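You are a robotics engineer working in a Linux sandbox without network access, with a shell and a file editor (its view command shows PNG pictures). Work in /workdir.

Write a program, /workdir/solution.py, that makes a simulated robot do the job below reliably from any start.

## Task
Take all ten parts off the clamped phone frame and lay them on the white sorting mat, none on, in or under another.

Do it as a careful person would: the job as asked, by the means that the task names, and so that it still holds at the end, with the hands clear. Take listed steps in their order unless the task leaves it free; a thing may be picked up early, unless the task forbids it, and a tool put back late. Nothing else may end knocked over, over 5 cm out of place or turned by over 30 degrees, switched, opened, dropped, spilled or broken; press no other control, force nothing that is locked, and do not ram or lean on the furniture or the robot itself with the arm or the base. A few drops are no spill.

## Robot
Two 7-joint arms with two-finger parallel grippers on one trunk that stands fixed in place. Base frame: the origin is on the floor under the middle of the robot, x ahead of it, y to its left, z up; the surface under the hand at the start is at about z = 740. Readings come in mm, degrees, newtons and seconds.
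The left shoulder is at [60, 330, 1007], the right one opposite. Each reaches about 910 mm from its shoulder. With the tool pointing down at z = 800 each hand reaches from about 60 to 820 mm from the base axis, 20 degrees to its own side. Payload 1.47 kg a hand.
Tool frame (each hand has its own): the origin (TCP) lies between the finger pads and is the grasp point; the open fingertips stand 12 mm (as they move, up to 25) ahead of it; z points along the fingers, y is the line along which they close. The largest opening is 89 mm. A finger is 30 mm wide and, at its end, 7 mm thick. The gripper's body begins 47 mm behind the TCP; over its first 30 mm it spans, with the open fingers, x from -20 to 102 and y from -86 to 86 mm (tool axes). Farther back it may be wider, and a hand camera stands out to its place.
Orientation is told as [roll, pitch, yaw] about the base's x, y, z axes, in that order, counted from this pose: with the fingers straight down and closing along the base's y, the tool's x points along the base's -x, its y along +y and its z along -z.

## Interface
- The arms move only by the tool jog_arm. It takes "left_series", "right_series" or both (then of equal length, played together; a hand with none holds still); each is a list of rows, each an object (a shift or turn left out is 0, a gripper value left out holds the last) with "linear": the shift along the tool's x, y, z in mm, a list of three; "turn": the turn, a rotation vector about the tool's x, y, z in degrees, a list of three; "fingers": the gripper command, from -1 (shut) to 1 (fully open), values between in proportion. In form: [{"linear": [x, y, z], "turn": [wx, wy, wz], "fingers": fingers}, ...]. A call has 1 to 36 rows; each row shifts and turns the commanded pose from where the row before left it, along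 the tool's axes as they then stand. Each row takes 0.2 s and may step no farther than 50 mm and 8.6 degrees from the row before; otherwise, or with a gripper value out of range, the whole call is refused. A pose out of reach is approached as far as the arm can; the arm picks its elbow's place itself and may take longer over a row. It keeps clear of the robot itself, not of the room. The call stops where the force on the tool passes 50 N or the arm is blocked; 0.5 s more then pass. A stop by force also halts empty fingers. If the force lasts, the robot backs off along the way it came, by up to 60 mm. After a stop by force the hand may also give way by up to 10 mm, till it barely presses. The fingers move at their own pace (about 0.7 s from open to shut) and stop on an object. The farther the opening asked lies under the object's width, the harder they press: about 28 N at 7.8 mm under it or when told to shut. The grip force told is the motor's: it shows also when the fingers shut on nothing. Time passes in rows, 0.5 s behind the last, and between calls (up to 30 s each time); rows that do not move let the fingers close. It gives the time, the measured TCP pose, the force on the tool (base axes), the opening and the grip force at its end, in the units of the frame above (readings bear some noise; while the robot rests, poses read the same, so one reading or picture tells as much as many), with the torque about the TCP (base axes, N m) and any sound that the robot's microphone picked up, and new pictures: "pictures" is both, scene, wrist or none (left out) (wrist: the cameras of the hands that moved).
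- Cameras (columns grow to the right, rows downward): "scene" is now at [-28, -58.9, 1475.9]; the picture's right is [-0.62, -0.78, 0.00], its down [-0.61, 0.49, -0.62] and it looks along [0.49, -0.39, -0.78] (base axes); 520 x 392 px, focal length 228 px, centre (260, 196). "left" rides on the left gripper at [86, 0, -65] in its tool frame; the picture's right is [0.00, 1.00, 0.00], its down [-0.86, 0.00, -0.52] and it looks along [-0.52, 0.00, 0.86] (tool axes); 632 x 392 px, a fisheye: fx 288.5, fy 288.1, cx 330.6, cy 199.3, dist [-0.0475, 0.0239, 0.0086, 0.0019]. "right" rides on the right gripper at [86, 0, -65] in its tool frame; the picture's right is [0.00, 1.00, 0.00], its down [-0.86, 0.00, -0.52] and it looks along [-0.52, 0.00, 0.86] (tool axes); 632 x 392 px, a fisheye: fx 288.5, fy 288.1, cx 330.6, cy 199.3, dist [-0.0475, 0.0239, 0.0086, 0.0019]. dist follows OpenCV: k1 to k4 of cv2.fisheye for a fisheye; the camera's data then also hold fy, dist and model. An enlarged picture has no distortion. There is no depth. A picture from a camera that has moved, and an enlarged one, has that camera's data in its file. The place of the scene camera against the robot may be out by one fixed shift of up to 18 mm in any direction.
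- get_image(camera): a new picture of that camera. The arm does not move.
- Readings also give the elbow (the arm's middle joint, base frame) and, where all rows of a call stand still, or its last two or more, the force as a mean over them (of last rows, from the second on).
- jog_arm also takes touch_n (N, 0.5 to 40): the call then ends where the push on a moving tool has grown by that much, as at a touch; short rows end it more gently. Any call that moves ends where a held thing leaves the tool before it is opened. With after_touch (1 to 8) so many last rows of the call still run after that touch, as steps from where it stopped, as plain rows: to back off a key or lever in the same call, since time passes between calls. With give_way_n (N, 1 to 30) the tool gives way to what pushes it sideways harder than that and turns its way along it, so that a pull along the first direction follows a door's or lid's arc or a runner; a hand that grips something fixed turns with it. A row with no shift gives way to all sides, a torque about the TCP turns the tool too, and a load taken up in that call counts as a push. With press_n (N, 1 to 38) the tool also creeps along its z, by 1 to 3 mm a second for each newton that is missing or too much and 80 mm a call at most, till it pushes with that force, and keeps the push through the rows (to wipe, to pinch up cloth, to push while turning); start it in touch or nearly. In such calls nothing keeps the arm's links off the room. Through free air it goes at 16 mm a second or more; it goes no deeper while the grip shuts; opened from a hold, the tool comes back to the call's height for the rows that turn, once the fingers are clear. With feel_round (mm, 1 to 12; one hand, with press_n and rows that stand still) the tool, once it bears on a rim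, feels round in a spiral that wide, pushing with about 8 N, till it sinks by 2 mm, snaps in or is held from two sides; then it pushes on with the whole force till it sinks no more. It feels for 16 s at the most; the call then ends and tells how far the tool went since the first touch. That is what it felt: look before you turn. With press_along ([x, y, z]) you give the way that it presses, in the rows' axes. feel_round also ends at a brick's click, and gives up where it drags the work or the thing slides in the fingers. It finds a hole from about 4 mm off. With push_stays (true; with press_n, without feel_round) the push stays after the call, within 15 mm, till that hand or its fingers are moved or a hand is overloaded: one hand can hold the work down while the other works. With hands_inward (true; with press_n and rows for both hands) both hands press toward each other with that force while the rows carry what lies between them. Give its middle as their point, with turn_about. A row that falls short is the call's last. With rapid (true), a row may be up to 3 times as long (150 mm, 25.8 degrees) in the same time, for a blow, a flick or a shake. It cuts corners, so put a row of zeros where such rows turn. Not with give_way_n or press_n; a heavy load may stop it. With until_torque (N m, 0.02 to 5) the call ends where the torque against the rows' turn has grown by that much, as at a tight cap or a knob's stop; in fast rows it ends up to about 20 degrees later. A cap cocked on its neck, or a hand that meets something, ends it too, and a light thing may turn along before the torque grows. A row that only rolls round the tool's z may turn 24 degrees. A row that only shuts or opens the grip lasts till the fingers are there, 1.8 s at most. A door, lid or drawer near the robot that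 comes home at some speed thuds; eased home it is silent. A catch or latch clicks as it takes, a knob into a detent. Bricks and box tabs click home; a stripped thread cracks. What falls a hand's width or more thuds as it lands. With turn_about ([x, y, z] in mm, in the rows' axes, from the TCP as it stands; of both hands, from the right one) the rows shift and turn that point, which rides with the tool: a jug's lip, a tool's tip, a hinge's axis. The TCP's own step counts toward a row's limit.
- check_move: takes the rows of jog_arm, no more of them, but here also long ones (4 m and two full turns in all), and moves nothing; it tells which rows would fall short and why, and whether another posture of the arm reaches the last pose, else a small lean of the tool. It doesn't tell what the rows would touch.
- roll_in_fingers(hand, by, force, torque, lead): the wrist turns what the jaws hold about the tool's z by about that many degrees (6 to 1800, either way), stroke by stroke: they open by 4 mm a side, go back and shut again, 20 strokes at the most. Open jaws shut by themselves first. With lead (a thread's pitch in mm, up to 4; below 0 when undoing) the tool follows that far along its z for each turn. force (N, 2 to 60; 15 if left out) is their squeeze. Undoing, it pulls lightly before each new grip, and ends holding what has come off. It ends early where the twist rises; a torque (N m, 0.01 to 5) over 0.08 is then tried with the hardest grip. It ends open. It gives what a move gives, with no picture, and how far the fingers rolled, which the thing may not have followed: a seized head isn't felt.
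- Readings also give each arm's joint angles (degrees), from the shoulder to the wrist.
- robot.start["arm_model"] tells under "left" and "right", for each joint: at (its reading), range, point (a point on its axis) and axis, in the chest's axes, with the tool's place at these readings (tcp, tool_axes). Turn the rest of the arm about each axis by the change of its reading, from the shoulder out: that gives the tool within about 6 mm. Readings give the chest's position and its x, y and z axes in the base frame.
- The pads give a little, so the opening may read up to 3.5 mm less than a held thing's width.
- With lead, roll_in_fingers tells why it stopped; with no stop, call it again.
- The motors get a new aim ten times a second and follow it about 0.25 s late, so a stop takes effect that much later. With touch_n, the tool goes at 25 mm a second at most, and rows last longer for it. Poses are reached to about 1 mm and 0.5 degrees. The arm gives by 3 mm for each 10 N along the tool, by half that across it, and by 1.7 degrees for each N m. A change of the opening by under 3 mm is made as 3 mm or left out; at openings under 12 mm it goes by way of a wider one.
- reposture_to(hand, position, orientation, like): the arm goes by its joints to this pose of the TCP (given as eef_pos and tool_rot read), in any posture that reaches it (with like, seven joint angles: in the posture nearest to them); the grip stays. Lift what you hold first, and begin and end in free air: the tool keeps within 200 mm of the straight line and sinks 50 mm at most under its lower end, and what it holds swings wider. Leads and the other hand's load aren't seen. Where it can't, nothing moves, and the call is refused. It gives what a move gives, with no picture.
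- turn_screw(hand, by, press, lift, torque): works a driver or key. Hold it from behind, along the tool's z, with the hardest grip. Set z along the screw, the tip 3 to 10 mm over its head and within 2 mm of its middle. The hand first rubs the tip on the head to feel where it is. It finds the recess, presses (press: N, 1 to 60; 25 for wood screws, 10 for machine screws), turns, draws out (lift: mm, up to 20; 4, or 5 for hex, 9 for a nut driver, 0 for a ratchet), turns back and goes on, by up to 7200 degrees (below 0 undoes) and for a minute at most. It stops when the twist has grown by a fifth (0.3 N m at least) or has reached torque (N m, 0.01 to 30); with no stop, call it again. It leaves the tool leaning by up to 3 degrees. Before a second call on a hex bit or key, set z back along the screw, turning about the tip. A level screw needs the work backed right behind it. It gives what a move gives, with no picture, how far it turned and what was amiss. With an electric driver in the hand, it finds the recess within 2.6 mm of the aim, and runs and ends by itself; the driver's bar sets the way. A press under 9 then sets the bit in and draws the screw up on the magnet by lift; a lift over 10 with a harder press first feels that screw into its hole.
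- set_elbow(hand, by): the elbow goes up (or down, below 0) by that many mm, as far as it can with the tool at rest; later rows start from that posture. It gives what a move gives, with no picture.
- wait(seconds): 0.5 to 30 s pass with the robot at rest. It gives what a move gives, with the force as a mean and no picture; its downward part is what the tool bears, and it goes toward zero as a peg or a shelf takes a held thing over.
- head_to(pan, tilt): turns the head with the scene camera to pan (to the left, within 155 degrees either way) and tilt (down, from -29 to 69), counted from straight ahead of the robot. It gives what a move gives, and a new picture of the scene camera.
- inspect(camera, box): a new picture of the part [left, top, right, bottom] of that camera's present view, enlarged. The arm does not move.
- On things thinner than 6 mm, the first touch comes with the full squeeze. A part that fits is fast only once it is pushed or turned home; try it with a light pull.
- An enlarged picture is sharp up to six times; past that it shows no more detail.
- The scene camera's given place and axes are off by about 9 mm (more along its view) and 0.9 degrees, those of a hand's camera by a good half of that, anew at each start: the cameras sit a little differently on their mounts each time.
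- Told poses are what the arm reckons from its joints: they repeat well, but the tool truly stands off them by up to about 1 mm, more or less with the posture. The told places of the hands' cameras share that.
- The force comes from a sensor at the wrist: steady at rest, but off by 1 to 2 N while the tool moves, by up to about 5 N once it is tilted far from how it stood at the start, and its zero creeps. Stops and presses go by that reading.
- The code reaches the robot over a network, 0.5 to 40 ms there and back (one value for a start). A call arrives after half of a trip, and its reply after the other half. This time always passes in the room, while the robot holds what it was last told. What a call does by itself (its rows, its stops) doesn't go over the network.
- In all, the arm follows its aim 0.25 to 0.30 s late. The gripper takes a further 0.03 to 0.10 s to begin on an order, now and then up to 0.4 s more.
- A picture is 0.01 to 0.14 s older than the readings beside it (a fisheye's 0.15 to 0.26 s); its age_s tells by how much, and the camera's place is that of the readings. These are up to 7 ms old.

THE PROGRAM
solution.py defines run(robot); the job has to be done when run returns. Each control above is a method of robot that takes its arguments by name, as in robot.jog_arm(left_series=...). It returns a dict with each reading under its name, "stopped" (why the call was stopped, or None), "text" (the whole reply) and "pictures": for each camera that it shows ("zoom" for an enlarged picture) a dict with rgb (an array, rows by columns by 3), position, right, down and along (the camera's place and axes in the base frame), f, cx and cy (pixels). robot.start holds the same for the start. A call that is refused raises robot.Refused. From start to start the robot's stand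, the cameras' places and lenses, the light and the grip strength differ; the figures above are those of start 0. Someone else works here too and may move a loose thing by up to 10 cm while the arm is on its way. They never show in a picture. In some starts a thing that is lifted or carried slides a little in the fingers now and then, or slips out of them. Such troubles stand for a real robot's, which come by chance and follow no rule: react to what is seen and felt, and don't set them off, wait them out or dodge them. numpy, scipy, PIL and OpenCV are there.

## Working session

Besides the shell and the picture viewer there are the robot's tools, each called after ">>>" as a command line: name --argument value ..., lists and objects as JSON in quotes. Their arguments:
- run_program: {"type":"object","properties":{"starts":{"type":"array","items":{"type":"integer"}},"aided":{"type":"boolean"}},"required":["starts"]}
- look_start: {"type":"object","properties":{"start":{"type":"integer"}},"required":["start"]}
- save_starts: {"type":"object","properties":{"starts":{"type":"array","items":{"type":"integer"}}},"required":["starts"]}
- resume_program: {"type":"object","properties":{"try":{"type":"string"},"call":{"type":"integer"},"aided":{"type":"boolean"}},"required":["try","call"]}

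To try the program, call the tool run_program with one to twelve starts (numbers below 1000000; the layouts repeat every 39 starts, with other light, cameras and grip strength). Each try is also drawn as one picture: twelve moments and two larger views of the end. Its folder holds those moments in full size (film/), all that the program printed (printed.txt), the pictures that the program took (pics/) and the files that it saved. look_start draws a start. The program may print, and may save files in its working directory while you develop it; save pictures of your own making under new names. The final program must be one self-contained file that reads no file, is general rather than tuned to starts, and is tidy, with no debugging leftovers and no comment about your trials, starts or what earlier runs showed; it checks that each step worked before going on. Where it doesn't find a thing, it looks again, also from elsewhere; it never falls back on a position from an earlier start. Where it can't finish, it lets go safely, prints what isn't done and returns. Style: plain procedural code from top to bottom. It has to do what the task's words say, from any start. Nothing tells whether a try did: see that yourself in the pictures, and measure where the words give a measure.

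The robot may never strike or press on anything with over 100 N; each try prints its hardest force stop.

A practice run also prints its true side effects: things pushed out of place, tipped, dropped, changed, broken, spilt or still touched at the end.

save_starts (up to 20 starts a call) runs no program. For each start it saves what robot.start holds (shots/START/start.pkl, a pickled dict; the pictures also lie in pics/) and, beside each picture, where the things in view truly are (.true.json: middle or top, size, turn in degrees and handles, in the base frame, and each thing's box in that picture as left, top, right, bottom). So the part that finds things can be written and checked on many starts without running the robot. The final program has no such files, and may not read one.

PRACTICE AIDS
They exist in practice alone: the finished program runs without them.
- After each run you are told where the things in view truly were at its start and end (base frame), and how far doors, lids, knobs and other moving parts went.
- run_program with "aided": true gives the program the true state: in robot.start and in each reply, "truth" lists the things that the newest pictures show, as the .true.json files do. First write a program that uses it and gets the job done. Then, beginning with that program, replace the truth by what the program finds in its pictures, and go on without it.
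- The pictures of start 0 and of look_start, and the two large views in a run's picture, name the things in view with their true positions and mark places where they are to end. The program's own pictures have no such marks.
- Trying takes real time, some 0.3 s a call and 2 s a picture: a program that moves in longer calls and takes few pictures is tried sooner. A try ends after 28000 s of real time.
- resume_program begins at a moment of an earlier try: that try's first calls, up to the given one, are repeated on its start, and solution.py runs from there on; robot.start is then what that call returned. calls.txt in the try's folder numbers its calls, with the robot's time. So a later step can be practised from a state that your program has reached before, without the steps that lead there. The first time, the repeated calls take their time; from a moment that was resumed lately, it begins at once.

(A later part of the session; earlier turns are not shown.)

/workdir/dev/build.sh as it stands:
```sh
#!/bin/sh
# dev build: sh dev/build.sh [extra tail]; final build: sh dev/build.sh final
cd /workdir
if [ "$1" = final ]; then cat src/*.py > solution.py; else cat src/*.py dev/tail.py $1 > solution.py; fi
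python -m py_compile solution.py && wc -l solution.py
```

```bash
cd /workdir && cat src/f_survey.py src/g_search.py
```

```text
# ---------------------------------------------------------------- looking round

ON_BENCH = np.array([1, 1, 0, 0, 0, 0.5])
BLUE_TINT, WHITE_TINT = [-1, 0, 1], [1, 1, 1]


def fingers_now(job):
    return make_thing("fingers", finger_blocks(job["opening"]), 50, job["tool"])


def look(job, point, radius):
    """An enlarged picture, from the right hand, of what lies within the radius of a point."""
    lens = dict(job["lens"], camera=job["tool"] @ job["camera_on_tool"])
    pixels = project(lens, job["mount"], point + radius * spin(0)[0] @ turn(np.outer(range(0, 360, 30), UP)))
    low = pixels.min(0).clip([110, 0], [480, 320])
    high = pixels.max(0).clip(low + 70, [550, 390])
    picture = job["robot"].inspect(camera="right", box=[int(edge) for edge in (*low, *high)])["pictures"]["zoom"]
    return dict(make_view(picture), hand=[fingers_now(job)])


def look_widely(job):
    return dict(make_view(job["robot"].get_image(camera="right")["pictures"]["right"]), hand=[fingers_now(job)])


def hover_over(job, point, height, yaw):
    """Aim the open hand at a point from a height, turned by yaw from outward, and leaning no more than it must."""
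    out = outward(job, point)
    options = [tool_axes(heading(out) + yaw, lean * np.cross(out, UP)) for lean in (0, 8, -8, 16, -16, 24, 32, 40)]
    poses = [above_things(job, backed(make_pose(axes, point), height)) for axes in options]
    travel(job, min(poses, key=lambda pose: max(arm_strain(job, pose[:3, :3], pose[:3, 3])[0], 0.4)), FULL_OPENING)


def look_over(job, points):
    """A picture of the stretch of bench round each point, from high above it."""
    views = []
    for point in points:
        hover_over(job, point, 200, 180)
        views.append(dict(look(job, point, 175), aim=point))
    return views


def frame_group(job):
    return [job["frame"], *(part for part in job["parts"] if part["place"] == "seat")]


def moved(things, motion):
    return [dict(thing, pose=motion @ thing["pose"]) for thing in things]


def shift_frame(job, motion):
    for thing in (*frame_group(job), job["brackets"]):
        thing["pose"] = motion @ thing["pose"]


def refit(job, view, group, others, spread):
    """The motion that lays a group, which may have been shifted by the spread, on a view, and the support for it."""
    fits = []
    for shift in (np.zeros(3), *(spread * spin(angle)[:, 0] for angle in range(0, 360, 60))):
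        guess = make_pose(np.eye(3), shift)
        motion, _, support = fit_edges([view], job["mount"], moved(group, guess), others, 2 * ON_BENCH,
                                       (10, 6, 4, 3, 2))
        fits.append((motion @ guess, support))
    return max(fits, key=lambda fit: fit[1])


def views_of_bench(job):
    """Wide views of the bench: the head camera's first, then the right hand's from several places."""
    yield make_view(job["robot"].start["pictures"]["scene"])
    for bearing in (15, 40, -15, 25, 0):
        hover_over(job, job["shoulder"] * [1, 1, 0] + spin(bearing) @ [680, 0, BENCH_Z], 260, 180)
        yield look_widely(job)


def find_board(job, view):
    """Spot the blue work board in a wide view and suppose the frame on its middle; tells whether it shows."""
    pose, likeness = find_sheet(view, job["mount"], job["board"], BLUE_TINT, [550, -100, BENCH_Z], 600)
    if likeness < 0.45:
        return False
    job["board"]["pose"] = pose
    shift_frame(job, pose @ np.linalg.inv(job["frame"]["pose"]))
    return True


def spot_frame(job, view, radius):
    """The motion that best lays the frame on a view, and the support for it.

    Till the camera is calibrated, the frame may seem to lie higher or lower than it does.
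    """
    freedom = [5, 5, 0, 0, 0, 3] if job["calibrated"] else [5, 5, 5, 1, 1, 3]
    pivot = to_world(job["frame"]["pose"], [0, 0, 25])
    matches = []
    for rise in (0,) if job["calibrated"] else range(-18, 19, 6):
        grid = level_grid(pivot + rise * UP, radius + 90, 1.5)
        matches += match_from_above(edge_field(view, job["mount"], grid), grid, frame_group(job), pivot, pivot[2] - 3)
    fits = [(np.eye(4), 0.0)]
    for (_, place, yaw), flip in product(sorted(matches, key=lambda match: -match[0])[:3], (0, 180)):
        guess = nudge(np.r_[place - pivot, 0, 0, yaw + flip], pivot)
        motion, _, support = fit_edges([view], job["mount"], moved(frame_group(job), guess), [], freedom, (6, 4, 3, 2))
        fits.append((motion @ guess, support - 1e-4 * abs(heading((motion @ guess)[:, 0]))))
    return max(fits, key=lambda fit: fit[1])


def find_frame(job):
    """Search for the clamped frame round where it was last thought to be, from several sides if need be."""
    centre = job["frame"]["pose"][:3, 3]
    for yaw, height in ((180, 170), (100, 190), (260, 190), (180, 240)):
        hover_over(job, centre + 25 * UP, height, yaw)
        motion, support = spot_frame(job, look(job, centre + 25 * UP, 200), 130)
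        if support > 0.3:
            shift_frame(job, nudge([*(to_world(motion, centre) - centre)[:2], 0, 0, 0, heading(motion[:, 0])], centre))
            return True
    return False


def find_sheet_by_hand(job, sheet, tint, view):
    """Look for a sheet near the frame in a view from the hand, and note its place; tells whether it is there."""
    pose, likeness = find_sheet(view, job["mount"], sheet, tint, job["frame"]["pose"][:3, 3], 520)
    if likeness < 0.65:
        return False
    fits = []
    for guess in (pose, pose @ make_pose(spin(90), 0), sheet["pose"]):
        motion, _, support = fit_edges([view], job["mount"], [dict(sheet, pose=guess)], [job["frame"]], 8 * ON_BENCH,
                                       (12, 6, 4, 3, 2))
        fits.append((motion @ guess, support * (np.linalg.norm((guess - pose)[:3, 3]) < 50)))
    sheet["pose"] = max(fits, key=lambda fit: fit[1])[0]
    return True


def find_mat(job):
    """Seek the white mat and the board from over the frame or beside it, and make sure of the mat from above it."""
    mat = job["mat"]
    for along in (0, 280, -280):
        hover_over(job, to_world(job["frame"]["pose"], [along, 0, 0]), 230, 180)
        view = look_widely(job)
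        find_sheet_by_hand(job, job["board"], BLUE_TINT, view)
        if (find_sheet_by_hand(job, mat, WHITE_TINT, view)
                and find_sheet_by_hand(job, mat, WHITE_TINT, look_over(job, [middle_of(mat)])[0])):
            job["lookouts"] = [middle_of(mat), to_world(job["frame"]["pose"], [0, 0, 20])]
            return True
    return False


def calibrate(job, height):
    """Work out how the hand camera sits, from pictures of the frame from four sides."""
    centre = job["frame"]["pose"][:3, 3]
    marks = outline_of(job["frame"])[::10]
    views, seen = [], []
    for yaw, along in ((90, -45), (150, 45), (210, -45), (270, 45)):
        hover_over(job, to_world(job["frame"]["pose"], [along, 0, 25]), height, yaw)
        views.append(look(job, centre + 20 * UP, 120))
        seen.append(project(views[-1], job["mount"], to_world(spot_frame(job, views[-1], 25)[0], marks)))

    def misses(change):
        motion, mount = nudge(change[:6] * ON_BENCH, centre), nudge(change[6:], np.zeros(3))
        expected = [project(view, mount, to_world(motion, marks)) for view in views]
        return np.r_[change, np.subtract(expected, seen).ravel()]

    rough = least_squares(misses, np.zeros(12), loss="soft_l1").x
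    shift_frame(job, nudge(rough[:6] * ON_BENCH, centre))
    motion, mount, support = fit_edges(views, nudge(rough[6:], np.zeros(3)), frame_group(job), [], 10 * ON_BENCH,
                                       (8, 6, 4, 3, 2, 2), [6, 6, 6, 0.8, 0.8, 0.8])
    if support > 0.45:
        shift_frame(job, motion)
        job.update(mount=mount, calibrated=True)
    return job["calibrated"]


def centre_camera_on_fingers(job):
    """Take out the camera's last sideways error, which the two fingers show best."""
    set_opening(job, 25)
    job["robot"].wait(seconds=0.5)
    tip, half = tip_length(job["opening"]), job["opening"] / 2
    blocks = [block(-width, width, *sorted(way * (half + np.array(span))), tip - 15, tip - back)
              for way in (-1, 1) for width, span, back in ((15, (0, 2), 2.5), (15.5, (2, FINGER_THICKNESS), 1.5))]
    view = dict(look(job, to_world(job["tool"], [0, 0, tip]), 35), hand=[])
    fingers = make_thing("fingers", blocks, 1, job["tool"])
    _, mount, support = fit_edges([view], job["mount"], [fingers], [], np.zeros(6), (10, 6, 4, 3), [1, 0.5, 0, 0, 0, 0])
    if support > 0.1:
        job["mount"] = shifted(job["mount"], [mount[0, 3] - job["mount"][0, 3], 0, 0])


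# ---------------------------------------------------------------- finding a part that got away

BOX_TURNS = Rotation.create_group("O").as_matrix()
OCTANTS = np.array(list(product((-1, 1), repeat=3)))
UNDECIDED = 0.65
PLAUSIBLE, CONVINCING = 0.1, 0.2


def changes(job, earlier, grid):
    """How far, from 0 to 1, the overview differs from an earlier one at each point of the grid."""
    result = np.full(grid.shape[:2], -1.0)
    for now, before in zip(job["overview"], earlier):
        pixels = [project(view, job["mount"], grid) for view in (now, before)]
        shown = in_picture(now, pixels[0]) & in_picture(before, pixels[1])
        new, old = sample(now["shades"], pixels[0]), sample(before["shades"], pixels[1])
        new -= np.median((new - old)[shown], axis=0) if shown.any() else 0
        differs = np.maximum(new - cv2.dilate(old, np.ones((3, 3))), cv2.erode(old, np.ones((3, 3))) - new).max(2)
        differs = cv2.GaussianBlur(differs.clip(0, 0.2) * shown, (0, 0), 1.5)
        differs = cv2.dilate(((differs - 0.02) / 0.06).clip(0, 1), np.ones((5, 5)))
        result[shown] = np.maximum(result, differs)[shown]
    return np.where(result < 0, UNDECIDED, result)


def unexplained_edges(job, part, view, grid):
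    """The view's edge field without the edges of the other things whose places are known."""
    eye = (view["camera"] @ job["mount"])[:3, 3]
    step = grid[0, 1, 0] - grid[0, 0, 0]
    known = np.zeros((*grid.shape[:2], 2), np.float32)
    others = [job["mat"], job["board"], job["frame"], *other_parts(job, part)]
    for other in others:
        points = to_world(other["pose"], other["points"])
        rays = np.stack([points, points + other["directions"] @ other["pose"][:3, :3].T]) - eye
        cells = (eye + rays * (grid[0, 0, 2] - eye[2]) / rays[..., 2:] - grid[0, 0])[..., :2] / step
        starts, ends = cells[:, ~hidden(others, eye, points)]
        for cell, doubled in zip(starts.round().astype(int), 2 * np.radians(heading((ends - starts).T) + 90)):
            cv2.circle(known, cell.tolist(), round(1.2 / step), (np.cos(doubled), np.sin(doubled)), -1)
    field = edge_field(view, job["mount"], grid)
    return field - known * np.sum(field * known, axis=2, keepdims=True).clip(0)


def remember(job, part):
    """Note where the part surely lay, and how the bench looked then."""
    part.update(was=middle_of(part), before=job["overview"], missed=[])


def likely_places(job, part, views, earlier, tried):
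    """New places where the part's outline shows in the views, above all where it lay or the overview has changed."""
    upright = dict(part, pose=make_pose(np.eye(3), -part["box"].mean(0)))
    found = []
    for view, height in product(views, (8, 28)):
        grid = level_grid([*view["aim"][:2], job["bench"]["pose"][2, 3] + height], 180, 1.0)
        points = part["was"], middle_of(part), job["shoulder"], *job["lookouts"]
        was, last, shoulder, *lookouts = (np.linalg.norm((grid - point)[..., :2], axis=2) for point in points)
        weight = np.maximum(changes(job, earlier, grid), 0.2 + 0.6 * (was < np.linalg.norm(part["box"][1]) + 2))
        weight *= (shoulder > 220) * (np.minimum(*lookouts) < 320) / (1 + (last / 250) ** 2)
        field = unexplained_edges(job, part, view, grid) * weight[..., None].astype(np.float32)
        eye = (view["camera"] @ job["mount"])[:3, 3]
        found += [{"score": score, "pose": make_pose(spin(yaw), place), "sight": (place - eye) / (place - eye)[2]}
                  for score, place, yaw in match_from_above(field, grid, [upright], np.zeros(3), -99)]
    places = []
    for place in sorted(found, key=lambda place: -place["score"]):
        offsets = [other["pose"][:3, 3] - place["pose"][:3, 3] for other in tried + places]
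        if all(np.linalg.norm(offset - offset[2] * place["sight"]) > 7 for offset in offsets):
            places.append(place)
    return places


def edge_agreement(part, axes, middles, fields, grid, stride):
    """For many poses of the part, by how much its edges agree better than chance with the fields seen from each eye."""
    own = (part["points"] - part["box"].mean(0))[::stride].astype(np.float32)
    visible = np.array([~hidden([dict(part, pose=np.eye(4))], corner * [500, 500, 1000], part["points"][::stride])
                        for corner in OCTANTS])
    turned = axes.transpose(0, 2, 1).astype(np.float32)
    offsets, directions = own @ turned, part["directions"][::stride].astype(np.float32) @ turned
    total = 0.0
    for eye, field in fields:
        rays = offsets + (middles - eye)[:, None].astype(np.float32)
        slant = rays[..., :2] / rays[..., 2:]
        found = sample(field, (slant * np.float32(grid[0, 0, 2] - eye[2]) + np.float32(eye - grid[0, 0])[:2]) / 0.4)
        x, y = np.moveaxis(directions[..., :2] - slant * directions[..., 2:], -1, 0)
        length = np.sqrt(x * x + y * y) + 1e-6
        agreement = (found[..., 0] * (y * y - x * x) - found[..., 1] * 2 * x * y) / length - 0.25 * length
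        total += np.sum(agreement * visible[((eye - middles)[:, None] @ axes > 0)[:, 0] @ [4, 2, 1]], axis=1)
    return total / len(own) / len(fields)


def fit_part(job, part, views, place):
    """The part's best pose near a place, and its merit; bred from many poses that rest on what is there."""
    things, hull = surroundings(job, part), hull_points(part)
    radius = np.linalg.norm(hull, axis=1).max()
    grid = level_grid(place["pose"][:3, 3], radius + 35, 0.4)
    heights = cv2.erode(height_map(things, grid), np.ones((5, 5)))
    fields = [((view["camera"] @ job["mount"])[:3, 3], unexplained_edges(job, part, view, grid)) for view in views]

    def merits(axes, middles, blur, stride):
        blurred = [(eye, cv2.GaussianBlur(field, (0, 0), blur / 0.4)) for eye, field in fields]
        blurred = [(eye, field / (np.linalg.norm(field, axis=2, keepdims=True) + 0.3)) for eye, field in blurred]
        gap = middles[:, 2] - resting_heights(hull, axes, middles, heights, grid)
        tilt = np.sort(np.abs(axes[:, 2]))[:, 1]
        return edge_agreement(part, axes, middles, blurred, grid, stride) - 0.03 * ((np.abs(gap) - 1).clip(0) + tilt)

    random = np.random.default_rng(part["tries"])
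    lying = BOX_TURNS[np.abs(BOX_TURNS[:, 2]) @ np.ptp(part["box"], axis=0) < 14]
    count, degrees = 20000, 57 / radius
    tilts = random.normal(size=(count, 3)) * [1, 1, 0] * random.choice([0, 0, 5, 18], (count, 1))
    yaws = np.outer(random.normal(size=count) * 2.5 * degrees, UP)
    axes = turn(tilts) @ turn(yaws) @ place["pose"][:3, :3] @ lying[random.integers(len(lying), size=count)]
    middles = place["pose"][:3, 3] + random.normal(size=(count, 3)) * [2, 2, 0]
    for _ in range(2):
        middles += np.outer(resting_heights(hull, axes, middles, heights, grid) - middles[:, 2], place["sight"])
    brood = 1
    for blur, keep in ((1.2, 300), (1.0, 150), (0.8, 80), (0.6, 40), (0.4, 20), (0.3, 8)):
        score = merits(axes, middles, blur, len(part["points"]) // 90 + 1)
        best = np.arange(0, len(score), brood) + score.reshape(-1, brood).argmax(1)
        brood = 40
        best = np.repeat(best[np.argsort(-score[best])[:keep]], brood)
        jitter = random.normal(size=(len(best), 6)) * blur * np.tile(np.linspace(0, 1, brood), keep)[:, None]
        axes, middles = turn(jitter[:, 3:] * degrees) @ axes[best], middles[best] + jitter[:, :3]
    poses = []
    for turned, middle in zip(axes[::brood], middles[::brood]):
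        guess = dict(part, pose=make_pose(turned, middle - turned @ part["box"].mean(0)))
        motion = fit_edges(views, job["mount"], [guess], things, [1, 1, 1, *[degrees] * 3], (4, 3, 2))[0]
        poses.append(motion @ guess["pose"])
    poses = np.array(poses)
    score = merits(poses[:, :3, :3], (poses @ [*part["box"].mean(0), 1])[:, :3], 0.3, 1)
    return poses[score.argmax()], score.max()


def set_at_rest(job, part):
    """Put a part that was just found into its seat, or flat on what it lies on, if it is that near to either."""
    level = dict(part, pose=resting_pose(part))
    grid = level_grid(middle_of(part), 70, 0.5)
    height = resting_heights(hull_points(part), level["pose"][None, :3, :3], middle_of(part)[None],
                             height_map(surroundings(job, part), grid), grid)[0]
    level["pose"] = shifted(level["pose"], (height - middle_of(part)[2]) * UP)
    seated = dict(part, pose=job["frame"]["pose"] @ make_pose(np.eye(3), PARTS[part["name"]][0]))
    part["place"] = "loose"
    for option, place in ((level, "loose"), (seated, "seat")):
        apart = np.linalg.norm((outline_of(part)[:, None] - outline_of(option)) * [0.5, 0.5, 1], axis=2)
        if apart.min(1).max() < 0.8:
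            part.update(pose=option["pose"], place=place)


def lies_well(job, part):
    """Whether the part lies on the mat itself, well inside it and apart from the others."""
    points = to_local(job["mat"]["pose"], to_world(part["pose"], np.vstack([part["corners"], part["points"]])))
    gap, border = sample(room_on_mat(job, part), points[:, :2] + job["mat"]["box"][1, :2]).min(0)
    tilt = np.sort(np.abs(part["pose"][2, :3]))[1]
    return gap > 3 and border > 6 and points[:, 2].min() < 1.5 and (tilt < 0.2 or part["blocks"][0]["corner"] > 0)


def look_closely(job, point, radius, first_yaw):
    views = []
    for yaw in (0, 85, 170):
        hover_over(job, point, 90, first_yaw + yaw)
        views.append(look(job, point, radius))
    return views


def change_at(job, part):
    """How far the overview has changed where the part is noted to lie, since its place was last sure."""
    grid = level_grid(middle_of(part), 80, 1.0)
    cells = (to_world(part["pose"], part["points"]) - grid[0, 0])[:, :2]
    return sample(changes(job, part["before"], grid), cells).mean()


def credit(job, part):
    """What speaks for the part lying as it is noted: a change in the overview there, and no empty grip there so far."""
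    middle = middle_of(part)
    elsewhere = np.linalg.norm(middle - part["was"]) > np.linalg.norm(part["box"][1])
    changed = change_at(job, part) if elsewhere else UNDECIDED
    return 0.18 * changed - 0.06 - 0.04 * sum(np.linalg.norm(middle - empty) < 5 for empty in part["missed"])


def searches(job, part):
    """Lots of views to search, each with an overview to compare: the mat and frame, then the bench round them."""
    yield job["overview"], part["before"]
    yield job["overview"], job["first overview"]
    around = [centre + 160 * spin(angle) @ unit(centre - other)
              for centre, other in (job["lookouts"], job["lookouts"][::-1]) for angle in (0, 100, -100)]
    for point in sorted(around, key=lambda point: np.linalg.norm(point - middle_of(part))):
        yield look_over(job, [point]), part["before"]


def locate(job, part, least):
    """Look closely at each likely place till a fit is convincing; note the best one if it has the least merit asked."""
    radius = np.linalg.norm(part["box"][1]) + 40
    tried, best = [], (None, 0.0)
    for place in (place for lot in searches(job, part) for place in likely_places(job, part, *lot, tried)[:4]):
        tried.append(place)
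        views = look_closely(job, place["pose"][:3, 3], radius, 75 + 20 * (part["tries"] % 3))
        pose, merit = fit_part(job, part, views, place)
        best = max(best, (pose, merit + credit(job, dict(part, pose=pose))), key=lambda fit: fit[1])
        if best[1] > CONVINCING + 0.03 * (len(tried) < 4):
            break
    if best[1] > least:
        part["pose"] = best[0]
        set_at_rest(job, part)
    return best[1] > least


def take_first_overview(job):
    """Picture the mat and the frame, and note by how much the frame seems displaced from up there."""
    job["first overview"] = job["overview"] = look_over(job, job["lookouts"])
    job["skew"] = refit(job, job["overview"][1], frame_group(job), [], 6)[0]


def take_overview(job):
    """Picture the mat and the frame again, and follow them if they have been moved."""
    job["overview"] = mat_view, frame_view = look_over(job, job["lookouts"])
    mat_seen = find_sheet_by_hand(job, job["mat"], WHITE_TINT, mat_view)
    motion, support = refit(job, frame_view, moved(frame_group(job), job["skew"]), [], 6)
    if support > 0.25 and mat_seen and np.linalg.norm(middle_of(job["mat"]) - job["lookouts"][0]) < 10:
        shift_frame(job, np.linalg.inv(job["skew"]) @ motion @ job["skew"])
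    elif find_frame(job) and find_mat(job):
        take_first_overview(job)


def has_left_seat(job, part):
    """Whether the overview has changed at a seat that is in plain sight, and no longer shows the part there."""
    view = job["overview"][1]
    seated, *others = moved([part, *other_parts(job, part)], job["skew"])
    covered = hidden(others, view["camera"][:3, 3], to_world(seated["pose"], seated["points"])).mean()
    support = fit_edges([view], job["mount"], [seated], [job["frame"], *others], 0.3 * ON_BENCH, (2,))[2]
    return covered < 0.3 and support < 0.33 and change_at(job, part) > 0.6


def check_parts(job):
    """Look over the bench, make sure of each part's place, and find those that are not where they should be."""
    take_overview(job)
    for part in job["parts"]:
        if part["place"] == "mat" or part["place"] == "loose" and lies_well(job, part):
            motion, _, support = fit_edges(job["overview"][:1], job["mount"], [part], [], [3, 3, 0, 0, 0, 5],
                                           (8, 5, 3, 2))
            part.update(pose=motion @ part["pose"], place="lost" if support < 0.22 else "mat")
    for part in sorted(job["parts"], key=lambda part: (part["place"] != "lost", -len(part["points"]))):
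        if part["place"] == "seat" and has_left_seat(job, part):
            locate(job, part, CONVINCING)
        if part["place"] in ("seat", "mat"):
            remember(job, part)
        elif part["place"] == "lost" and part["tries"] < MOST_TRIES:
            part["tries"] += 0 if locate(job, part, PLAUSIBLE) else 4
    for part in job["parts"]:
        if part["place"] in ("mat", "loose"):
            part["place"] = "mat" if lies_well(job, part) else "loose"
```

```bash
cd /workdir && cat src/h_work.py; cat dev/tail.py | head -120
```

```text
# ---------------------------------------------------------------- moving one part

def holding(job):
    return job["reading"]["right_grip_force"] > 3 and job["opening"] > 1


def aim_at(job, part, grip):
    """Hover before the part and correct its place from a picture; tells whether it lies as expected."""
    travel(job, above_things(job, backed(part["pose"] @ grip["hold"], 30)), grip["width"] + 20)
    view = look(job, middle_of(part), 70)
    seated = part["place"] == "seat"
    others = [other for other in other_parts(job, part) if other["place"] == "loose"]
    motion, support = refit(job, view, frame_group(job) if seated else [part], others, 2.5)
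    if support < (0.2 if seated else 0.1):
        return False
    if seated:
        shift_frame(job, motion)
    else:
        part["pose"] = motion @ part["pose"]
    return True


def lower_fingers(job, part, grip):
    """Lower the open fingers round the part; tells whether they got far enough down."""
    tool = part["pose"] @ grip["hold"]
    set_opening(job, grip["width"] + 2 * grip["slack"])
    if settle(job, backed(tool, grip["overlap"] + 3), 0.15 + 0.1 * grip["slack"]):
        return False
    job["idle force"] = job["reading"]["right_force"][2]
    extension = (tip_length(grip["width"]) - tip_length(job["opening"])) * grip["bears"]
    for _ in range(3):
        short = to_local(job["tool"], tool[:3, 3])[2] + extension
        touched = move(job, backed(job["command"], -short - 1.5 * grip["bears"]), 1.0, touch_n=1.5)
        short = to_local(job["tool"], tool[:3, 3])[2] + extension
        if short < (0.8 if touched else 0.4):
            break
    return short < grip["overlap"] - 1


def take_hold(job, part, grip):
    """Shut the fingers and ease the part up; if they pinch something fixed along with it, grip again a little higher.

    A tiny part is first tried with a light grip, since jaws that are told to shut would fling it if it slipped.
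    """
    lightly = np.ptp(part["box"], axis=0).max() < 15 and not part["failed"]
    for _ in range(4):
        set_opening(job, grip["width"] - 2.5 if lightly else 0)
        if job["opening"] < grip["width"] - 4 or not holding(job):
            return False
        grip["hold"] = np.linalg.inv(part["pose"]) @ job["tool"]
        start, bearing = job["tool"], max(job["reading"]["right_force"][2] - job["idle force"], 0)
        move(job, shifted(job["command"], 7 * UP), 1.5, touch_n=min(bearing + 3.5, 20))
        if job["reading"]["right_force"][2] > job["idle force"] - 2:
            return holding(job) and abs(job["opening"] - grip["width"] + 1) < 3
        set_opening(job, job["opening"] + 2 * grip["slack"])
        job["command"] = job["tool"]
        move(job, shifted(start, 0.8 * UP))
    return False


def carry(job, part, grip):
    """Bring the held part over its spot and set it down; gives False if it got away."""
    goal = grip["spot"] @ grip["hold"]
    height = 40 + 0.05 * np.ptp(part["box"], axis=0).max()
    rise = max(job["bench"]["pose"][2, 3] + height - outline_of(part)[:, 2].min(), 12)
    for pose, step in ((shifted(part["pose"] @ grip["hold"], rise * UP), 6), (shifted(goal, height * UP), 16),
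                       (shifted(goal, 14 * UP), 8)):
        move(job, pose, step, level=True)
        if not holding(job):
            return False
    if not move(job, shifted(goal, 3 * UP), 2.5, touch_n=2.5):
        move(job, shifted(goal, -3 * UP), 1.2, touch_n=2)
    return holding(job)


def transfer(job, part, grip):
    """Try to move the part to its spot. It is then noted as on the mat, or as lost and to be looked for."""
    part["tries"] += 1
    if not aim_at(job, part, grip):
        part["failed"].append(grip["kind"])
        part["place"] = "seat" if part["place"] == "seat" else "lost"
        return
    part["place"] = "lost"
    if not (lower_fingers(job, part, grip) and take_hold(job, part, grip)):
        part["failed"].append(grip["kind"])
        part["missed"].append(middle_of(part))
        set_opening(job, max(job["opening"], grip["width"]) + 2 * grip["slack"])
        return
    remember(job, part)
    done = carry(job, part, grip)
    part["pose"] = job["tool"] @ np.linalg.inv(grip["hold"])
    if done:
        part.update(pose=resting_pose(part), place="mat")
        part["pose"][2, 3] += job["mat"]["pose"][2, 3] - outline_of(part)[:, 2].min()
    set_opening(job, max(grip["width"] + 7, 14))


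def slide_clear(job, part):
    """Slide a part that the fingers can't get round to where they can, pressing lightly on its top."""
    part["tries"] += 2
    slide = plan_slide(job, part)
    if slide:
        remember(job, part)
        part["failed"].append(slide["kind"])
        over = shifted(slide["tool"], 6 * UP)
        travel(job, above_things(job, over), 0)
        if not settle(job, over, 1) and move(job, shifted(job["command"], -10 * UP), 1.0, touch_n=1.5):
            move(job, shifted(job["command"], slide["shift"]), 3, press_n=3, press_along=(-over[2, :3]).tolist())
            job["command"] = job["tool"]
        part["place"] = "lost"


def next_transfer(job, waiting):
    """The next part to move, with its grip: the first free one that is easy to take, or else the easiest."""
    for load in range(len(PARTS)):
        plans = []
        for part in waiting:
            if sum(lies_on(other, part) for other in other_parts(job, part)) == load:
                grip = plan_transfer(job, part)
                if grip and grip["merit"] > 2:
                    return part, grip
                plans += [(part, grip)] if grip else []
        if plans:
            return max(plans, key=lambda plan: plan[1]["merit"])
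    return None


def start_job(robot):
    lens = make_view(robot.start["pictures"]["right"])
    job = {"robot": robot, "lens": lens, "mount": np.eye(4), "calibrated": False,
           "shoulder": np.add(robot.start["chest position"], robot.start["arm_model"]["right"]["point"][0])}
    note_reply(job, robot.start)
    job["command"] = job["tool"]
    job["camera_on_tool"] = np.linalg.inv(job["tool"]) @ lens["camera"]
    level = make_pose(np.eye(3), BENCH_Z * UP)
    for name, blocks, spacing in (("bench", BENCH, 500), ("board", BOARD, 2.5), ("mat", MAT, 2.5),
                                  ("frame", FRAME, 2.5), ("brackets", bracket_blocks(), 5)):
        job[name] = make_thing(name, blocks, spacing, level)
    job["parts"] = [dict(make_thing(name, blocks, 1.5, shifted(level, seat)), place="seat", tries=0, failed=[])
                    for name, (seat, blocks) in PARTS.items()]
    return job


def survey(job):
    """Find the board, the frame and the mat, and learn how the hand camera sits; tells whether all that worked."""
    swing_left_arm_aside(job)
    if not any(find_board(job, view) and find_frame(job) and calibrate(job, height) and find_mat(job)
               for height, view in zip((100, 130, 85) * 2, views_of_bench(job))):
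        return False
    centre_camera_on_fingers(job)
    take_first_overview(job)
    for part in job["parts"]:
        remember(job, part)
    return True


def sort_parts(job):
    """Move part after part and check the result each time, till nothing more can be done."""
    while True:
        waiting = [part for part in job["parts"] if part["place"] != "mat" and part["tries"] < MOST_TRIES]
        if not waiting:
            return
        plan = next_transfer(job, [part for part in waiting if part["place"] != "lost"])
        if plan:
            transfer(job, *plan)
        elif waiting[0]["place"] != "lost":
            slide_clear(job, waiting[0])
        check_parts(job)


def let_go_safely(job):
    """Lower whatever the hand holds till it touches, let go of it, and lift the hand clear."""
    job["command"] = job["tool"]
    if holding(job):
        move(job, shifted(job["tool"], (job["bench"]["pose"][2, 3] - job["tool"][2, 3]) * UP), 3, touch_n=2)
        set_opening(job, job["opening"] + 8)
    move(job, above_things(job, job["command"]), 12)


def run(robot):
    job = start_job(robot)
    try:
        if survey(job):
            sort_parts(job)
        else:
            print("The work board, the phone frame or the mat was not found.")
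    except robot.Refused as refusal:
        print("The robot refused a step:", refusal)
        let_go_safely(job)
    left = [part["name"] for part in job["parts"] if part["place"] != "mat"]
    print("Not laid on the mat: " + ", ".join(left) if left else "All ten parts lie apart on the mat.")


# ---- dev logging (not part of the final program)
import time as _time, pickle as _pickle, traceback as _tb
np.set_printoptions(precision=2, suppress=True, linewidth=200)
_L = {'f': None, 't0': _time.time(), 'views': [], 'job': None, 'ev': []}
def _log(*a):
    if _L['f'] is None: _L['f'] = open('log.txt', 'w')
    print('%5.0f' % (_time.time() - _L['t0']), *a, file=_L['f'], flush=True)
def _snapshot(job):
    return {k: ([{a: (list(b) if isinstance(b, list) else b.copy() if a == 'pose' else b) for a, b in p.items() if a != 'before'} for p in v] if k == 'parts' else dict(v) if k in ('frame', 'board', 'mat', 'bench', 'brackets') else v)
            for k, v in job.items() if k not in ('robot', 'reading', 'lens', 'overview', 'first overview')}
def _wrap(name, after):
    if name not in globals(): return
    f = globals()[name]
    def g(*a, **k):
        r = f(*a, **k); after(r, *a, **k); return r
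    globals()[name] = g
def _loc(job, p): return to_local(job['frame']['pose'], p)
def _follow(r, job, path, **k):
    R = job['reading']; tips = to_world(job['tool'], fingertips(job['opening']))
    _log('   jog t%.0f n%d' % (R['t'], len(path)), ' '.join('%s%.1f' % (a[0], b) for a, b in k.items() if np.isscalar(b)), 'tcp', _loc(job, job['tool'][:3, 3]), 'miss', to_local(job['tool'], path[-1][:3, 3]), 'low %.1f w%.1f g%.0f' % (_loc(job, tips)[:, 2].min(), job['opening'], R['right_grip_force']), 'F', R['right_force'], 'q', np.round(R['right_joint angles']).astype(int), 'el', int(R['right_elbow'][2]), (r or '')[:70].replace('stopped in row','STOP').replace('(right hand): the ',''))
_wrap('follow', _follow)
_wrap('set_opening', lambda r, job, w: _log('   open', round(w, 1), '->', job['opening'], 'grip', job['reading']['right_grip_force'], 'F', job['reading']['right_force'], 'tcp', _loc(job, job['tool'][:3, 3])))
def _fit(r, views, mount, group, *a):
    c = middle_of(group[0])
    if not _L.get('quiet'): _log('   fit', group[0]['name'], len(group), 'd', to_world(r[0], c) - c, turn_vector(r[0][:3, :3]), 'mount', r[1][:3, 3], turn_vector(r[1][:3, :3]), 's%.2f' % r[2])
_wrap('fit_edges', _fit)
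_wrap('find_sheet', lambda r, v, m, sheet, *a: _log('   sheet', sheet['name'], None if r[0] is None else r[0][:3, 3], round(r[1], 2)))
def _view(r, job, *a):
    _L['views'].append({'view': {k: v for k, v in r.items() if isinstance(v, (list, type(None))) or np.size(v) < 100}, 'rgb': cv2.imencode('.png', np.round(np.exp(r['shades']) - 30).clip(0, 255).astype('u1'))[1], 'job': _snapshot(job)})
    r['index'] = len(_L['views']) - 1
    _log('   view', len(_L['views']) - 1)
_wrap('look', _view); _wrap('look_widely', _view)
def _plan(r, job, *a):
    if r:
        p, g = r; tool = p['pose'] @ g['hold']
        _log('PLAN', p['name'], p['place'], 'm%.1f ov%.1f slack%.1f bears%d w%.1f' % (g['merit'], g['overlap'], g['slack'], g['bears'], g['width']), g['kind'], 'y', job['frame']['pose'][:3, :3].T @ tool[:3, 1], 'tcp', _loc(job, tool[:3, 3]), 'spot', _loc(job, g['spot'][:3, 3]))
_wrap('next_transfer', _plan)
_wrap('plan_slide', lambda r, job, part: (_log('SLIDE', part['name'], r and job['frame']['pose'][:3, :3].T @ r['shift']), _L['ev'].append('slide')))
_wrap('unwind_shoulder', lambda r, job: (_log('UNWIND', job['reading']['right_joint angles']), _L['ev'].append('unwind')))
_refit = refit
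def refit(job, view, group, *a):
    _L['quiet'] = True; r = _refit(job, view, group, *a); _L['quiet'] = False
    c = middle_of(group[0])
    _log('   refit', group[0]['name'], len(group), 'd', (job['frame']['pose'][:3, :3].T @ (to_world(r[0], c) - c))[:2], '%.1f' % heading(r[0][:, 0]), 's%.2f' % r[1]); return r
for _n in ('aim_at', 'lower_fingers', 'take_hold', 'carry', 'locate'):
    def _res(r, job, part, *a, _n=_n, **k):
        _log(' ', _n, part['name'], r)
        if not r or _n == 'locate': _L['ev'].append('%s:%s%s' % (_n, part['name'][:5], '' if not r else '+'))
    _wrap(_n, _res)
_fit_part = fit_part
def fit_part(job, part, views, place):
    _L['quiet'] = True; r = _fit_part(job, part, views, place); _L['quiet'] = False
    q = dict(part, pose=r[0])
    _log('  FIT', part['name'], 'score %.2f' % place['score'], 'merit %.2f%+.2f' % (r[1], credit(job, q)), 'at', _loc(job, middle_of(q)).round(1), 'up', r[0][2, :3], 'yaw %.0f' % heading(job['frame']['pose'][:3, :3].T @ r[0][:3, 0]), 'v', views[0]['index'])
    _L.setdefault('fits', []).append(dict(name=part['name'], views=[v['index'] for v in views], place=place, pose=r[0], merit=r[1], before=[v['index'] for v in part['before']], after=[v['index'] for v in job['overview']]))
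    return r
_wrap('has_left_seat', lambda r, job, part: r and (_log('LEFT SEAT', part['name']), _L['ev'].append('left:' + part['name'][:5])))
_wrap('check_parts', lambda r, job: _log('  STATE', ' '.join('%s:%s' % (p['name'][:4], p['place']) for p in job['parts'])))
def _verdict(robot):
    T = robot.get_image(camera='right').get('truth') or []
    T = {t['name']: t for t in (T['things'] if isinstance(T, dict) else T)}
    _log('TRUTH', T)
    mat = T.pop('white sorting mat', None)
    if not mat: return print('no truth')
    P = make_pose(spin(mat['yaw']), mat.get('centre', mat.get('top')))
    L = {n: to_local(P, t['centre']) for n, t in T.items() if 'frame' not in n and 'work board' not in n}
    print('TRUE', len(L), 'seen; off:', [n for n, q in L.items() if np.abs(q[:2]).max() > 125 or abs(q[2]) > 7])
_run = run
def run(robot):
    _L.update(f=None, t0=_time.time(), views=[], ev=[], fits=[])
    try:
        _run(robot)
        if 'truth' in robot.start: _verdict(robot)
    except Exception:
        _log(_tb.format_exc()); raise
    finally:
        _pickle.dump(_L['views'], open('views.pkl', 'wb')); _pickle.dump(_L['fits'], open('fits.pkl', 'wb'))
        print(' '.join(_L['ev']), '%.0fs' % (_time.time() - _L['t0']))
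```

```bash
cd /workdir && sh dev/build.sh final && grep -n "open(\|pickle\|truth\|_log\|print(" solution.py; md5sum solution.py; ls runs | sed 's/.*_start//' | sort -n | uniq | tr '\n' ' '; echo; ls shots | sort -n | tr '\n' ' '
```

```text
1373 solution.py
1368:            print("The work board, the phone frame or the mat was not found.")
1370:        print("The robot refused a step:", refusal)
1373:    print("Not laid on the mat: " + ", ".join(left) if left else "All ten parts lie apart on the mat.")
139fdf35a8674d0e1db150114ffbeff3  solution.py
0 4 5 8 9 10 12 15 18 20 40 41 42 43 44 45 46 47 48 49 50 51 52 53 54 55 56 57 58 60 61 62 63 64 65 66 67 68 69 70 71 72 73 74 75 76 77 78 79 80 81 82 200 201 202 203 204 205 206 207 218 230 
0 1 2 3 4 5 6 7 8 9 10 11 12 13 14 15 16 17 18 19 20 21 22 23 24 25 26 27 28 29 30 31 32 33 34 35 36 37 38 69 200 201 202 203 204 205 206 207 208 209 210 211 212 213 214 215 216 217 218 219 220 221 222 223 224 225 226 227 228 229 230 231 232 233 234 235 236 237 238 
```

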